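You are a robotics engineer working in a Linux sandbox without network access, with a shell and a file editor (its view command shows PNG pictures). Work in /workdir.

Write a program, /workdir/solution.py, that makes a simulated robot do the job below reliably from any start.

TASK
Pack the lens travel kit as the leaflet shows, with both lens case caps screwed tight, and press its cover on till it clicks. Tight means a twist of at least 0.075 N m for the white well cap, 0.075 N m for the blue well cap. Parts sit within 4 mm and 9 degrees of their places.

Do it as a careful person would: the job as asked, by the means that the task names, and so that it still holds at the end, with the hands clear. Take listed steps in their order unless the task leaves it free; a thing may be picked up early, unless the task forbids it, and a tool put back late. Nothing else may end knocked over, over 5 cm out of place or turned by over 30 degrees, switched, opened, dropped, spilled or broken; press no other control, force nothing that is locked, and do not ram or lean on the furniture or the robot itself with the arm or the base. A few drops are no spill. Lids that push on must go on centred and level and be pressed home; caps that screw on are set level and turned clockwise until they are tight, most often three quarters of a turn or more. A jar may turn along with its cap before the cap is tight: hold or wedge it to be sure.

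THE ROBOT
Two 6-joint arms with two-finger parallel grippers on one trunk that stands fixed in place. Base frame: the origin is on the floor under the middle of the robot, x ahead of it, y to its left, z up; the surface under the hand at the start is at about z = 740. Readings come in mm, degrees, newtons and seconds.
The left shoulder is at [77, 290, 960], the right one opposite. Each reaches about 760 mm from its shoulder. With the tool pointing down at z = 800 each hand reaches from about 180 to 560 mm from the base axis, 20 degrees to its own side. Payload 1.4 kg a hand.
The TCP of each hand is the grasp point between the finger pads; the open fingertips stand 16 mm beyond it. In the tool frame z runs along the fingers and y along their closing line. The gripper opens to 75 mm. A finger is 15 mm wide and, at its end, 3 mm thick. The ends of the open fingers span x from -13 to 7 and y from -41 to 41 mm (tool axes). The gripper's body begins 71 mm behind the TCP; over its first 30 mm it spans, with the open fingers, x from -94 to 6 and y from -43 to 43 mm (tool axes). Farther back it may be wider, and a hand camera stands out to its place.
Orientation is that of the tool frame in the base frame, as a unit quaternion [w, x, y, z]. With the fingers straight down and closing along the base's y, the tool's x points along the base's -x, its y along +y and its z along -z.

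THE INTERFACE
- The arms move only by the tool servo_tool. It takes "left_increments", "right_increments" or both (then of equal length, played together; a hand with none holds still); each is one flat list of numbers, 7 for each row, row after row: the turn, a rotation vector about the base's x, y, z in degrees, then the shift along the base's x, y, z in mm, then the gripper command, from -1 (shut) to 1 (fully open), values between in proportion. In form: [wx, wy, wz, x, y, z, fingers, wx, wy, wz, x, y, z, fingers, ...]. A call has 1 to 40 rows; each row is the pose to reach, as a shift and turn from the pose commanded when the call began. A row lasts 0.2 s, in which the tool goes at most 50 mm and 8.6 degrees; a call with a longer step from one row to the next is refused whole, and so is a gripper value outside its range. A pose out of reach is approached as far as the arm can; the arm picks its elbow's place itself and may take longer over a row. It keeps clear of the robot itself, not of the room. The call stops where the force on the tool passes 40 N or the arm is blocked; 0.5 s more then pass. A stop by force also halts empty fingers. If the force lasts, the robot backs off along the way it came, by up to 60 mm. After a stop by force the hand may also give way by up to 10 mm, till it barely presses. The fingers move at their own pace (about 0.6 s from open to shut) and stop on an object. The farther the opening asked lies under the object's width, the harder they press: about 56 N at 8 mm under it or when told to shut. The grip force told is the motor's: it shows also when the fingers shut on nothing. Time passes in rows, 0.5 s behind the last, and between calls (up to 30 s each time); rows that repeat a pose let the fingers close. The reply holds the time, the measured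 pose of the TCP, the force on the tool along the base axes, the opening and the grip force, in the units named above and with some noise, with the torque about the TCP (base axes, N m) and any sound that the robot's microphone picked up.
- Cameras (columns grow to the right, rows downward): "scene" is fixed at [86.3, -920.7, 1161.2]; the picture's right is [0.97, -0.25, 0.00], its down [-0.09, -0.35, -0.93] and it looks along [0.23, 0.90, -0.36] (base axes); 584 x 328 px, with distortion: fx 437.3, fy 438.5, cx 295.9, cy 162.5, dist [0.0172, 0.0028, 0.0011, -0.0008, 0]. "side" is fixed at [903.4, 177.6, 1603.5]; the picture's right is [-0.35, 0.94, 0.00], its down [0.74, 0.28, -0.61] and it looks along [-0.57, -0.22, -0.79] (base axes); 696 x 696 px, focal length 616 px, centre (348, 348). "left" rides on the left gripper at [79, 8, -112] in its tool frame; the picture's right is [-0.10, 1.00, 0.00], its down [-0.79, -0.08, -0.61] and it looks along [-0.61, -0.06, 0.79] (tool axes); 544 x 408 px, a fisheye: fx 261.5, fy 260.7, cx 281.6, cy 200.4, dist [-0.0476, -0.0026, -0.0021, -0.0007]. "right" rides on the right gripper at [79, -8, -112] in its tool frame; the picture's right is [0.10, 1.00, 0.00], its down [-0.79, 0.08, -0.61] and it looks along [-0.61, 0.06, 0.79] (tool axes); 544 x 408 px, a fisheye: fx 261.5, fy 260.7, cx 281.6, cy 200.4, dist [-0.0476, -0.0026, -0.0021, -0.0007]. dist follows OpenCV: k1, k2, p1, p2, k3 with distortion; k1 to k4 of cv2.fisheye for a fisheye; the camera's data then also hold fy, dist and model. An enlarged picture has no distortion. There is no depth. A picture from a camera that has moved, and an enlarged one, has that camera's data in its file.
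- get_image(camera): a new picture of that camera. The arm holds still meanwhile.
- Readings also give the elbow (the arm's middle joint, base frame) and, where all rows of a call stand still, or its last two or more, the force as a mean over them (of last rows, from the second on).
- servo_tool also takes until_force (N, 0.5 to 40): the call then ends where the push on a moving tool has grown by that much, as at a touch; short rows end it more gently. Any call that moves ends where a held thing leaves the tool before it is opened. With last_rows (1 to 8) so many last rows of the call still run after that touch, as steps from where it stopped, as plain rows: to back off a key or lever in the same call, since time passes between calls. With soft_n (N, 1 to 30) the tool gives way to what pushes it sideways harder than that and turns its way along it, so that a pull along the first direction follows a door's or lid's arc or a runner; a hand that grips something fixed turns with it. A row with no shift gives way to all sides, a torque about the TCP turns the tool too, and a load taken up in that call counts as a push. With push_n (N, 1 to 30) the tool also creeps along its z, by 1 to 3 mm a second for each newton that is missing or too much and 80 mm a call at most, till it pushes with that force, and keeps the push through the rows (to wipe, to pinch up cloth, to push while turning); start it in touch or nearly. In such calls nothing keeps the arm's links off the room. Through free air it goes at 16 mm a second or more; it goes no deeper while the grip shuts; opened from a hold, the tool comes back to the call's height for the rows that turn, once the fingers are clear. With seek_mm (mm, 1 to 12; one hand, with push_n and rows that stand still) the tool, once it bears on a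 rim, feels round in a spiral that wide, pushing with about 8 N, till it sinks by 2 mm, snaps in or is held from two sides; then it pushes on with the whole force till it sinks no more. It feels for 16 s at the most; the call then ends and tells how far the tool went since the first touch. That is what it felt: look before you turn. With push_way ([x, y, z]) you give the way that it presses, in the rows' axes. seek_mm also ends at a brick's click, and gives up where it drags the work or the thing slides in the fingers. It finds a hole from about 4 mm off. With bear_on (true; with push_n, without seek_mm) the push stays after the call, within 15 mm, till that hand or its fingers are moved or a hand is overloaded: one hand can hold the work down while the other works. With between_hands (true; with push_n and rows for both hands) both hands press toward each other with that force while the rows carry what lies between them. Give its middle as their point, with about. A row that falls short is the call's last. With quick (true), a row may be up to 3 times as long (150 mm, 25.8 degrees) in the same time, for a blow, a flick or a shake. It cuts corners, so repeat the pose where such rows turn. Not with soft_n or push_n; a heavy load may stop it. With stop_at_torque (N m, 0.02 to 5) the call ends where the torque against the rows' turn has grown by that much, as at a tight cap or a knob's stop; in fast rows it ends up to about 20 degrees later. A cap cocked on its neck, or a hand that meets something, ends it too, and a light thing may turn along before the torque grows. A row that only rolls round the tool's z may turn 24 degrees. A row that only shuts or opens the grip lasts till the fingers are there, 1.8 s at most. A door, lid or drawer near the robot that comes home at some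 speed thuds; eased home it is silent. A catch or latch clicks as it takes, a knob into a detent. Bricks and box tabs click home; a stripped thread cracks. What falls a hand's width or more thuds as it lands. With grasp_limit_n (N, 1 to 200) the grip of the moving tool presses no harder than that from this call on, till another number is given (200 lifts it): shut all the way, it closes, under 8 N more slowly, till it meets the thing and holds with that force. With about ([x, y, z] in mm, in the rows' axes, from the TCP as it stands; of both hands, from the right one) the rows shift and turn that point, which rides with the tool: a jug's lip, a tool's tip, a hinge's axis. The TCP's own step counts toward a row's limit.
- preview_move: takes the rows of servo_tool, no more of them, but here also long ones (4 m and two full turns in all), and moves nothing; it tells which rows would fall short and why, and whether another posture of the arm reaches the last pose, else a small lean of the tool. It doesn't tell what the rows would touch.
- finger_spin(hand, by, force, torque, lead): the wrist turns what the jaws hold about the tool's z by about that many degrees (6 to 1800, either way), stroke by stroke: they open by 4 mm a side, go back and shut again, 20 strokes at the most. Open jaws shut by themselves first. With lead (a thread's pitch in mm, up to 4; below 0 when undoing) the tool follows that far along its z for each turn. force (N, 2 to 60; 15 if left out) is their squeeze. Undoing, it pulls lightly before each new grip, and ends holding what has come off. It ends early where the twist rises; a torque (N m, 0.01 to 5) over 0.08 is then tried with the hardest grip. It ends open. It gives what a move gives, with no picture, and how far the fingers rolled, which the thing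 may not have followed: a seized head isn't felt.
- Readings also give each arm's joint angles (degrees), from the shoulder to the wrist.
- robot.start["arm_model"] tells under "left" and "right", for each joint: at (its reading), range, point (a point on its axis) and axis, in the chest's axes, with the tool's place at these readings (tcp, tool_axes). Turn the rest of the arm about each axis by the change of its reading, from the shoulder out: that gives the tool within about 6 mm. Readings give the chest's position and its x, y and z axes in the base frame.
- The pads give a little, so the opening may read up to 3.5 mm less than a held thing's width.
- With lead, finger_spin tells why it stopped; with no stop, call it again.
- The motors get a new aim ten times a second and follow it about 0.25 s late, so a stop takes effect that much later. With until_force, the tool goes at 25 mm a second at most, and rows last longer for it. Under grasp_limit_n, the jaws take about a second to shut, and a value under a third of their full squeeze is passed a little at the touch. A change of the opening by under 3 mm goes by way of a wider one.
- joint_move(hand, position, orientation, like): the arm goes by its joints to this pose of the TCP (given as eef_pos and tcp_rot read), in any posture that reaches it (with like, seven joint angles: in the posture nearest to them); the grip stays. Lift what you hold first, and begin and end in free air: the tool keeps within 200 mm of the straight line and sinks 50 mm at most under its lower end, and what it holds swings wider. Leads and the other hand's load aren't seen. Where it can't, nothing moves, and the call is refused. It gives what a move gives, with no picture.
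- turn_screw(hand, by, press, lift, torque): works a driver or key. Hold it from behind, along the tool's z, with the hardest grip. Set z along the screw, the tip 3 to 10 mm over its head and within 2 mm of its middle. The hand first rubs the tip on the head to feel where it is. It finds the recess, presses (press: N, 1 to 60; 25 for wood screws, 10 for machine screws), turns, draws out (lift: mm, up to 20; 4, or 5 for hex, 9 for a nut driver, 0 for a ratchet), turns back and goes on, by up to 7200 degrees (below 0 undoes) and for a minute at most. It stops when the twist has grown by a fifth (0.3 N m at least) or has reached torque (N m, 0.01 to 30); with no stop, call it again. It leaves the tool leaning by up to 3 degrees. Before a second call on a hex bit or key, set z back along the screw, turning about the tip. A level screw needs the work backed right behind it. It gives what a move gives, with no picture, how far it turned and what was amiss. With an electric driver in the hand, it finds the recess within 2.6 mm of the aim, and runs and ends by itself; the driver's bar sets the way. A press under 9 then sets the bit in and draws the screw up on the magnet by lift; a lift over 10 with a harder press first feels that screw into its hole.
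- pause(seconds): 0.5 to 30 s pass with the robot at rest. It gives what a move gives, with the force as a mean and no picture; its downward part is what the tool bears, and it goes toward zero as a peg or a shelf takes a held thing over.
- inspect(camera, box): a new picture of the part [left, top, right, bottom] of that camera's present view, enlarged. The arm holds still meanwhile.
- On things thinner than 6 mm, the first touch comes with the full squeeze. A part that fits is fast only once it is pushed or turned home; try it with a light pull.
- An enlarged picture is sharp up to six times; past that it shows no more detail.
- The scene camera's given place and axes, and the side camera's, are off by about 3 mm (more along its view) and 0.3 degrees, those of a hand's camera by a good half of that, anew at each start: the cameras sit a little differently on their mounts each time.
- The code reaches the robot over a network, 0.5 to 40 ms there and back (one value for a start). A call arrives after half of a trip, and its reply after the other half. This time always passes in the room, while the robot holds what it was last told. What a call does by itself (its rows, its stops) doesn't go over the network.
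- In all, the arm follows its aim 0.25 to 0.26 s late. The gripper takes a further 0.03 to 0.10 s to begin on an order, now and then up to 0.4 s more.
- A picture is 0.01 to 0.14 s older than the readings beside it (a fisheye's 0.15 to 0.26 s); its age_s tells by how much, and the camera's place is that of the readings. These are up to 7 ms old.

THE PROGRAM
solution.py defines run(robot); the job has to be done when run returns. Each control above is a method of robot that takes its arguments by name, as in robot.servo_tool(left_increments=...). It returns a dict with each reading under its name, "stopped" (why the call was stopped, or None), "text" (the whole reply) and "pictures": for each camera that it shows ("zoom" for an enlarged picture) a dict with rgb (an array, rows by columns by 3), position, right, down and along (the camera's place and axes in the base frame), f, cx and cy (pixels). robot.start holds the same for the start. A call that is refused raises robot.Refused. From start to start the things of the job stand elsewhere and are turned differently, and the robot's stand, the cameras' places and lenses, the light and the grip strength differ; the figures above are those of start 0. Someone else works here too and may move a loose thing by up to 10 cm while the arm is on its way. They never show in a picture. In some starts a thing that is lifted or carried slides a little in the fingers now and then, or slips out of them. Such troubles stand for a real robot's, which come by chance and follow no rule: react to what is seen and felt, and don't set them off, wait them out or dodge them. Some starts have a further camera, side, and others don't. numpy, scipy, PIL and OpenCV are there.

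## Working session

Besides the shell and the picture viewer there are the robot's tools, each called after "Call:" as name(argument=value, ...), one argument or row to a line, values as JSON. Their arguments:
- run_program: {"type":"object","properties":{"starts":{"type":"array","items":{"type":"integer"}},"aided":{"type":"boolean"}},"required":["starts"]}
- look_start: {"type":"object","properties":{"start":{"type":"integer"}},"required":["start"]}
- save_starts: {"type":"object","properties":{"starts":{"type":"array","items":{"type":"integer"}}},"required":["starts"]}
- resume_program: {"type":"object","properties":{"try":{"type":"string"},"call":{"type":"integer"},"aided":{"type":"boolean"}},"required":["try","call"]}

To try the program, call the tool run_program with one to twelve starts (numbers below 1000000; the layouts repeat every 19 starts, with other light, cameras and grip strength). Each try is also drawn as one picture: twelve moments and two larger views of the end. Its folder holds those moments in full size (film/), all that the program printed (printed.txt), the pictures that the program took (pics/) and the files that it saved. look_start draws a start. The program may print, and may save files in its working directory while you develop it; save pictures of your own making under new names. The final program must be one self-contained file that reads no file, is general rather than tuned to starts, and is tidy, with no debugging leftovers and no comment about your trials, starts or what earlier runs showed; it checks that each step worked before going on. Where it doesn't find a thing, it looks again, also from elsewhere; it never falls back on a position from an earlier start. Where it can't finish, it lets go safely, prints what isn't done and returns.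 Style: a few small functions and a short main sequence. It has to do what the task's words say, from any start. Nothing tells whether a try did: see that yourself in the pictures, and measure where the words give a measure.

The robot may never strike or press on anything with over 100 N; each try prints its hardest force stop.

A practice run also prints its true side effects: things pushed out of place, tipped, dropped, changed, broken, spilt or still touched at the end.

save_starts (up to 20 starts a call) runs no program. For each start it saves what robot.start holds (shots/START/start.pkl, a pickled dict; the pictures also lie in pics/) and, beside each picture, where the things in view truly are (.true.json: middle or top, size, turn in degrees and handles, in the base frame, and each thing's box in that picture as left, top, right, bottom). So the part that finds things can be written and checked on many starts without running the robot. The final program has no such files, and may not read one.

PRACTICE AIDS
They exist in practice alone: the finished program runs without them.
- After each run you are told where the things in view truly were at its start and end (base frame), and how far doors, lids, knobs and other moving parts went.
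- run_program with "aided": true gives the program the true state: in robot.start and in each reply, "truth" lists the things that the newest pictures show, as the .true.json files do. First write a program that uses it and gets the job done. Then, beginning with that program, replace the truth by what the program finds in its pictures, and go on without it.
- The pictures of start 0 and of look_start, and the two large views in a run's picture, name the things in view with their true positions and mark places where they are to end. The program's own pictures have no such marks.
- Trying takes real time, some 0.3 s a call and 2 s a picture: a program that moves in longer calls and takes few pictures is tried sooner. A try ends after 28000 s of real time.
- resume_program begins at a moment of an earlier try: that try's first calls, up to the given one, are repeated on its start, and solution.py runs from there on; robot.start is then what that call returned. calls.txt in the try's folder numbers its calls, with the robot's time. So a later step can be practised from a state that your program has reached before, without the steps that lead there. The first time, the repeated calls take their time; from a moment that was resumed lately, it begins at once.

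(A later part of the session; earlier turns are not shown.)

```bash
cd /workdir && cat lib0.py && echo ------------- && cat vis0.py && echo ------------- && cat src/p1_geom.py && echo ------------ && cat dv.py && cat e4.py
```

```text
import math, pickle, time
import cv2
import numpy as np
from scipy.spatial.transform import Rotation

def pose(R=np.eye(3), t=(0, 0, 0)):
    T = np.eye(4); T[:3, :3] = R; T[:3, 3] = t
    return T
def inv(T):
    return pose(T[:3, :3].T, -T[:3, :3].T @ T[:3, 3])
def rot(v):
    return cv2.Rodrigues(np.radians(np.asarray(v, float)))[0]
def rotvec(R):
    return np.degrees(Rotation.from_matrix(R).as_rotvec())
def apply(T, X):
    return np.asarray(X, float) @ T[:3, :3].T + T[:3, 3]
def unit(v):
    v = np.asarray(v, float)
    return v / np.linalg.norm(v, axis=-1, keepdims=True)
DOWN = np.diag([-1., 1., -1.])
SIDE = {'left': 1, 'right': -1}
UPPER, FORE, BEND, WRIST, HAND = 264.0, 252.24, 13.76, 73.8, np.array([44, 0, 166.5])
def fk(side, q):
    R = rot([0, 0, q[0]])
    p = np.array([60, 300. * SIDE[side], 960]) + 20 * R[:, 0]
    pts = [p]
    for a, l in ((q[1], UPPER), (q[1] + q[2] - BEND, FORE), (q[1] + q[2] + q[3], WRIST)):
        S = R @ rot([0, a, 0]); p = p + l * S[:, 2]; pts.append(p)
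    S = S @ rot([q[4], 0, 0]) @ rot([0, 0, q[5]])
    return pose(S, p + S @ HAND)
def ik(side, T):
    w = T[:3, 3] - T[:3, :3] @ HAND - [60, 300 * SIDE[side], 960]
    q0 = math.degrees(math.atan2(w[1], w[0]))
    S = rot([0, 0, -q0]) @ T[:3, :3]
    pitch = math.atan2(S[0, 2], S[2, 2]) % (2 * math.pi)
    r, z = math.hypot(w[0], w[1]) - 20 - WRIST * math.sin(pitch), w[2] - WRIST * math.cos(pitch)
    c = (r * r + z * z - UPPER ** 2 - FORE ** 2) / (2 * UPPER * FORE)
    if abs(c) > 1: return None
    e = math.acos(c)
    q1 = math.degrees(math.atan2(r, z) - math.atan2(FORE * math.sin(e), UPPER + FORE * c))
    q2 = math.degrees(e) + BEND
    return np.array([q0, q1, q2, math.degrees(pitch) - q1 - q2, -math.degrees(math.asin(S[1, 2])), math.degrees(math.atan2(S[1, 0], S[1, 1]))])
def read_pose(r, side):
    w, x, y, z = r[side + '_tcp_rot']
    return pose(Rotation.from_quat([x, y, z, w]).as_matrix(), r[side + '_eef_pos'])
def cam_pose(p):
    u, _, v = np.linalg.svd(np.array([p['right'], p['down'], p['along']]).T)
    return pose(u @ v, p['position'])
def fisheye(p, n):
    n = np.asarray(n, float); r = np.linalg.norm(n, axis=-1, keepdims=True) + 1e-9; t = np.arctan(r)
    k = p['dist']
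    return n / r * t * (1 + k[0] * t**2 + k[1] * t**4 + k[2] * t**6 + k[3] * t**8) * [p['f'], p['fy']] + [p['cx'], p['cy']]
class Arm:
    def __init__(s, robot, side):
        s.robot, s.side, s.r = robot, side, robot.start
        s.cmd = s.read = read_pose(s.r, side); s.grip = 1
        s.lens = robot.start['pictures'][side]
        s.mount = inv(s.read) @ cam_pose(s.lens)
    def rows(s, Ts, **k):
        rows = []
        for T in Ts:
            rows += [*rotvec(T[:3, :3] @ s.cmd[:3, :3].T), *(T[:3, 3] - s.cmd[:3, 3]), s.grip]
        s.r = s.robot.servo_tool(**{s.side + '_increments': [float(x) for x in rows]}, **k)
        s.read = read_pose(s.r, s.side)
        s.cmd = s.read if s.r['stopped'] else Ts[-1]
        if s.r['stopped']: print('stopped', s.r['stopped'])
        return s.r
    def move(s, T, step=30, turn=8, hold=0, **k):
        v, d = rotvec(T[:3, :3] @ s.cmd[:3, :3].T), T[:3, 3] - s.cmd[:3, 3]
        n = max(1, math.ceil(np.linalg.norm(d) / step), math.ceil(np.linalg.norm(v) / turn))
        return s.rows([pose(rot(v * i / n) @ s.cmd[:3, :3], s.cmd[:3, 3] + d * i / n) for i in range(1, n + 1)] + [T] * hold, **k)
    def zoom(s, X, margin=1.1):
        c = apply(inv(s.read @ s.mount), X); n = c[:, :2] / np.maximum(c[:, 2:], 1)
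        lo, hi = n.min(0), n.max(0); m = (lo + hi) / 2; h = (hi - lo).max() / 2 * margin
        u = fisheye(s.lens, [m - [h, 0], m + [h, 0]]); v = np.clip(u[:, 1].mean(), 10, 398)
        box = [int(np.clip(u[0, 0], 0, 520)), int(v - 10), int(np.clip(u[1, 0], 24, 544)), int(v + 10)]
        return s.robot.inspect(camera=s.side, box=box)['pictures']['zoom']
-------------
RINGS = [(-78, 48, 18.2), (-33, 48, 18.2), (12, 48, 18.2), (52, 48, 15.2), (86, 52, 11.1), (86, 16, 10.1)]
RECTS = [(x, y, w, h) for x in (-78, -30) for y, w, h in ((18, 38, 12), (4, 29, 8), (-16, 29, 8), (-36, 29, 8), (-56, 29, 8), (-66, 30, 6))] + [(42, 16, 51, 6), (30, -10, 37, 13)]
def kit_edges():
    P, N, I = [], [], []
    for i, (x, y, r) in enumerate(RINGS):
        for a in np.linspace(0, 2 * np.pi, int(r * 2.5), endpoint=False):
            n = np.array([np.cos(a), np.sin(a), 0]); P.append([x, y, 0] + r * n); N.append(n); I.append(i)
    for i, (x, y, w, h) in enumerate(RECTS):
        for s in (-1, 1):
            for u in np.linspace(1.5 - w / 2, w / 2 - 1.5, w // 3):
                P.append([x + u, y + s * h / 2, 0]); N.append([0, s, 0]); I.append(6 + i)
            for u in np.linspace(1.5 - h / 2, h / 2 - 1.5, h // 2):
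                P.append([x + s * w / 2, y + u, 0]); N.append([s, 0, 0]); I.append(6 + i)
    return np.array(P, float), np.array(N, float), np.array(I)
KP, KN, KI = kit_edges()
def project(p, C):
    return C[..., :2] / np.maximum(C[..., 2:], 1) * p['f'] + [p['cx'] - .5, p['cy'] - .5]
def sample(im, uv):
    uv = uv.astype(np.float32)
    return cv2.remap(im, uv[..., 0], uv[..., 1], cv2.INTER_LINEAR, borderMode=cv2.BORDER_REPLICATE)
def inside(p, uv, m=2):
    h, w = p['rgb'].shape[:2]
    return (uv[..., 0] > m) & (uv[..., 1] > m) & (uv[..., 0] < w - 1 - m) & (uv[..., 1] < h - 1 - m)
def kit_template(step):
    im = np.full((144 * 4, 204 * 4), 255, np.uint8)
    for x, y, r in RINGS: cv2.circle(im, (int((x + 102) * 4), int((y + 72) * 4)), int(r * 4), 80, -1)
    for x, y, w, h in RECTS: im[int((y + 72 - h / 2) * 4):int((y + 72 + h / 2) * 4), int((x + 102 - w / 2) * 4):int((x + 102 + w / 2) * 4)] = 80
    return cv2.resize(im, (204 // step, 144 // step), interpolation=cv2.INTER_AREA).astype(np.float32)
def kit_coarse(p, T, reach=50, yaws=(-6, -3, 0, 3, 6), scales=(.92, .96, 1, 1.04, 1.08), step=2):
    g = p['rgb'].min(2).astype(np.float32); tm = kit_template(step)
    hp = lambda a: cv2.GaussianBlur(a, (0, 0), 1.0) - cv2.GaussianBlur(a, (0, 0), 5)
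    tm = hp(tm)
    x, y = np.meshgrid(np.arange(-102 - reach, 102 + reach, step) + step / 2, np.arange(-72 - reach, 72 + reach, step) + step / 2)
    X = np.stack([x, y, 0 * x], -1); best = (-1,)
    for a in yaws:
        for s in scales:
            S = T @ pose(rot([0, 0, a])); S[:3, 3] *= s
            c = cv2.matchTemplate(hp(sample(g, project(p, apply(S, X)))), tm, cv2.TM_CCOEFF_NORMED)
            _, m, _, (i, j) = cv2.minMaxLoc(c)
            if m > best[0]: best = m, S @ pose(t=[i * step - reach, j * step - reach, 0])
    return best
def kit_fit(p, T, reaches=(5, 4, 3, 2, 1.2, .8, .8)):
    g = cv2.GaussianBlur(p['rgb'].min(2).astype(np.float32), (0, 0), .7)
    for reach in reaches:
        C = apply(T, KP); uv = project(p, C)
        t = project(p, apply(T, KP + np.cross([0, 0, .1], KN))) - uv
        n = unit(t[:, ::-1] * [1, -1] + 1e-12); sc = ((project(p, apply(T, KP + .1 * KN)) - uv) * n).sum(1) * 10
        n *= np.sign(sc)[:, None]
        R = np.maximum(abs(sc) * reach, 2.5); s = np.linspace(-1, 1, 25) * R[:, None]
        d = np.maximum(R / 12, .8)[:, None]
        hi, lo = (sample(g, uv[:, None] + (s + e * d)[..., None] * n[:, None]) for e in (1, -1))
        G = hi - lo; k = np.clip((G * (1 - .3 * np.linspace(-1, 1, 25) ** 2)).argmax(1), 1, 23); i = np.arange(len(k))
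        a, b, c = G[i, k - 1], G[i, k], G[i, k + 1]
        off = s[i, k] + np.clip((c - a) / np.maximum(2 * (2 * b - a - c), 1e-6), -1, 1) * R / 12
        ok = inside(p, uv, R) & (C[:, 2] > 20)
        if ok.sum() < 30: return None
        ok &= b > .3 * np.percentile(b[ok], 80)
        tgt = uv + off[:, None] * n; bias = 0
        for it in range(6):
            C = apply(T, KP); e = ((tgt - project(p, C)) * n).sum(1) - bias
            gc = p['f'] / C[:, 2:] * np.c_[n, -(n * C[:, :2]).sum(1) / C[:, 2]] @ T[:3, :3]
            J = np.c_[np.cross(KP, gc) * np.pi / 180, gc, np.ones(len(e))]
            sig = max(1.5 * np.median(abs(e[ok])), .1); w = ok / (1 + (e / sig / 1.5) ** 2) ** 2
            H = J.T * w @ J + 1e-3 * np.eye(7)
            x = np.linalg.solve(H, J.T @ (w * e))
            T = T @ pose(rot(x[:3]), x[3:6]); bias += x[6]
    return T, dict(n=int((ok & (abs(e) < .7)).sum()), sig=sig, bias=bias, e=e / np.maximum(abs(sc), 1e-6), w=w, uv=tgt, sd=np.sqrt(np.diag(np.linalg.inv(H))) * sig)
-------------
"""Packs the lens travel kit. Lengths are in mm, angles in degrees, poses are 4 x 4 matrices."""
import itertools
import math

import cv2
import numpy as np
from scipy.spatial.transform import Rotation


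class Trouble(Exception):
    """A step did not work out."""


# ---------------------------------------------------------------- geometry

def pose(R=np.eye(3), t=(0, 0, 0)):
    T = np.eye(4)
    T[:3, :3], T[:3, 3] = R, t
    return T


def shift(x=0, y=0, z=0):
    return pose(t=(x, y, z))


def turn(x=0, y=0, z=0):
    return pose(cv2.Rodrigues(np.radians([float(x), float(y), float(z)]))[0])


def inv(T):
    return pose(T[:3, :3].T, -T[:3, :3].T @ T[:3, 3])


def rotvec(T):
    return np.degrees(Rotation.from_matrix(T[:3, :3]).as_rotvec())


def apply(T, points):
    return np.asarray(points, float) @ T[:3, :3].T + T[:3, 3]


def norm(v):
    return np.linalg.norm(v, axis=-1)


def unit(v):
    return v / (norm(v)[..., None] + 1e-12)


def change(A, B):
    """The turn and the shift, along the outer axes, that lead from pose A to pose B."""
    return np.r_[rotvec(B @ inv(A)), B[:3, 3] - A[:3, 3]]


def changed(T, d):
    return pose((turn(*d[:3]) @ T)[:3, :3], T[:3, 3] + d[3:])


def heading(T):
    return math.degrees(math.atan2(T[1, 0], T[0, 0]))


def lean(T):
    return math.degrees(math.acos(np.clip(T[2, 2], -1, 1)))


def ramp(x, zero, one):
    return np.clip((x - zero) / (one - zero), 0, 1)


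# ---------------------------------------------------------------- the arms

UPPER_ARM, FOREARM, FOREARM_BEND, WRIST, TOOL = 264.0, 252.24, 13.76, 73.8, np.array([44, 0, 166.5])
JOINT_LOW, JOINT_HIGH = np.array([-120, -40, 27, -85, -80, -114]), np.array([120, 110, 150, 85, 80, 114])
DOWN = turn(y=180)


def forward(base, q):
    """The tool's pose at joint angles q, for an arm whose first axis passes through base."""
    a = np.radians([q[1], q[1] + q[2] - FOREARM_BEND, q[1] + q[2] + q[3]])
    links = np.array([UPPER_ARM, FOREARM, WRIST])
    wrist = shift(*base) @ turn(z=q[0]) @ shift(20 + links @ np.sin(a), 0, links @ np.cos(a))
    return wrist @ turn(y=q[1] + q[2] + q[3]) @ turn(x=q[4]) @ turn(z=q[5]) @ shift(*TOOL)


def joints(base, T):
    """The joint angles for tool pose T; the elbow comes out straight if T is too far."""
    w = T[:3, 3] - T[:3, :3] @ TOOL - base
    swing = math.degrees(math.atan2(w[1], w[0]))
    S = turn(z=-swing) @ T
    pitch = math.atan2(S[0, 2], S[2, 2]) % (2 * math.pi)
    r, z = math.hypot(w[0], w[1]) - 20 - WRIST * math.sin(pitch), w[2] - WRIST * math.cos(pitch)
    bend = math.acos(np.clip((r * r + z * z - UPPER_ARM ** 2 - FOREARM ** 2) / (2 * UPPER_ARM * FOREARM), -1, 1))
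    shoulder = math.atan2(r, z) - math.atan2(FOREARM * math.sin(bend), UPPER_ARM + FOREARM * math.cos(bend))
    elbow = bend + math.radians(FOREARM_BEND)
    side, roll = -math.asin(np.clip(S[1, 2], -1, 1)), math.atan2(S[1, 0], S[1, 1])
    return np.r_[swing, np.degrees([shoulder, elbow, pitch - shoulder - elbow, side, roll])]


def error_terms(base, T, slack):
    """How each of an arm's 23 unknown errors turns and shifts the tool away from its reading T."""
    q = joints(base, T)
    here = forward(base, q)
    J = np.array([change(here, forward(base, q + d)) for d in 0.01 * np.eye(6)]).T / 0.01
    stand = np.eye(6)
    stand[3:, :3] = np.radians(np.cross(np.eye(3), T[:3, 3] - base)).T
    mount = np.kron(np.eye(2), T[:3, :3])
    wrist_load = -J[5, 3] / 4
    elbow_load = wrist_load + 1.6 * math.sin(math.radians(q[1] + q[2] - FOREARM_BEND))
    sag = J[:, 1:5] * [elbow_load + 2.4 * math.sin(math.radians(q[1])), elbow_load, wrist_load, -J[5, 4] / 4]
    return np.c_[J, stand, mount, sag, -slack * J[:, 0]]


ERROR_MEAN = np.r_[np.zeros(7), -1, np.zeros(10), 0.16, -0.08, 0.6, 1, 0.1]
ERROR_SPREAD = np.r_[0.4, 0.4, 1, 2.5, 2.5, 1.5, 0.3, 0.4, 0.3, 8, 5, 3, 0.2, 0.2, 1, 2, 1.5, 2.5, 0.05, 0.1, 0.2, 0.2, 0.02]
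CAMERA_SHIFT = slice(15, 18)


------------
import json,cv2,numpy as np,pickle,glob
from scipy.spatial.transform import Rotation as Rot
np.set_printoptions(precision=2,suppress=True,linewidth=170)
def load(f):
    f=f.replace('.png','')
    p=json.load(open(f+'.json'))
    for k in('position','right','down','along','dist'):
        if k in p:p[k]=np.array(p[k])
    p['rgb']=cv2.imread(f+'.png')[...,::-1].copy()
    return p
def proj(p,X):
    c=(np.asarray(X)-p['position'])@np.array([p['right'],p['down'],p['along']]).T
    return np.stack([p['f']*c[...,0]/c[...,2]+p['cx'],p.get('fy',p['f'])*c[...,1]/c[...,2]+p['cy']],-1)
def rect(p,o,ex,ey,w,h,s):
    u,v=np.meshgrid((np.arange(int(w*s))+.5)/s-w/2,h/2-(np.arange(int(h*s))+.5)/s)
    X=np.array(o)+u[...,None]*np.array(ex)+v[...,None]*np.array(ey)
    q=(proj(p,X)-.5).astype(np.float32)
    return cv2.remap(p['rgb'],q[...,0],q[...,1],cv2.INTER_CUBIC)
def grid(im,w,h,s,step=10):
    im=im.copy()
    for x in range(-int(w/2//step)*step,int(w/2)+1,step):
        u=int(round((x+w/2)*s-.5)); im[::3,min(max(u,0),im.shape[1]-1)]=(0,255,255); cv2.putText(im,str(x),(u+1,12),0,.4,(255,255,0))
    for y in range(-int(h/2//step)*step,int(h/2)+1,step):
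        v=int(round((h/2-y)*s-.5)); im[min(max(v,0),im.shape[0]-1),::3]=(0,255,255); cv2.putText(im,str(y),(1,v-2),0,.4,(255,255,0))
    return im
def save(f,im): cv2.imwrite(f,im[...,::-1] if im.ndim==3 else im)
def truth(s):
    T={}
    for f in glob.glob(f'/workdir/shots/{s%19}/pics/*.true.json'):
        for t in json.load(open(f))['things']: T[(t['name'],tuple(t['centre']))]=t
    return list(T.values())
def plot(series,f,w=1500,h=220):
    out=[]
    cols=[(255,0,0),(0,130,0),(0,0,255),(0,0,0),(200,0,200),(0,160,160)]
    for S in series:
        im=np.full((h,w,3),255,np.uint8); lo=min(np.min(s) for s in S);hi=max(np.max(s) for s in S)+1e-9
        for v in np.linspace(lo,hi,5):
            y=int(h-12-(v-lo)/(hi-lo)*(h-24)); im[y]=220; cv2.putText(im,'%.2f'%v,(0,y),0,.4,(0,0,0))
        for s,c in zip(S,cols):
            P=np.c_[50+np.arange(len(s))*(w-60)/max(len(s)-1,1),h-12-(np.array(s)-lo)/(hi-lo)*(h-24)].astype(np.int32)
            cv2.polylines(im,[P],False,c,1,cv2.LINE_AA)
            for p in P: cv2.circle(im,tuple(int(x) for x in p),2,c,-1)
        out.append(im)
    save(f,np.vstack(out))
exec(LIB0)
ST={'right':[(270,-480,950,0,0,-20),(270,-280,960,0,5,25),(290,-70,950,0,0,-20),(420,-20,950,10,25,20),(450,-250,950,0,25,-10),(560,-380,950,0,38,10),(450,-480,950,-10,25,40)],
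    'left':[(280,380,950,0,0,-20),(280,140,950,0,0,25),(420,80,950,-10,25,-20),(430,330,960,10,22,-35)]}
def run(robot):
    A={s:Arm(robot,s) for s in SIDE}; LOG=[]
    t=[t for t in robot.start['truth'] if 'base' in t['name']][0]
    K=pose(rot([0,0,t['yaw']]),[*t['centre'][:2],764])
    C=apply(K,[[x,y,0] for x in(-105,105) for y in(-75,75)])
    for s,a in A.items():
        a.grip=-1; a.move(pose(DOWN,[270,400*SIDE[s],950]))
    for s,a in A.items():
        for x,y,z,roll,tilt,yaw in ST[s]:
            az=math.degrees(math.atan2(y-300*SIDE[s],x-60))
            a.move(pose(rot([0,0,az])@rot([roll,-tilt,0])@rot([0,0,yaw])@DOWN,[x,y,z]),step=45)
            r=robot.pause(seconds=.5)
            p=robot.inspect(camera=s,box=[110,40,454,70])['pictures']['zoom']
            c=apply(inv(a.read@a.mount),K[:3,3])
            k=a.zoom(C,1.15) if c[2]>50 and abs(c[0]/c[2])<1.3 and c[1]/c[2]>-1 else None
            LOG.append((s,{k:v for k,v in r.items() if k!='truth'},p,k))
        a.move(pose(DOWN,[270,400*SIDE[s],950]),step=45)
    pickle.dump(LOG,open('log.pkl','wb'))
    print('\n'*3000)
```

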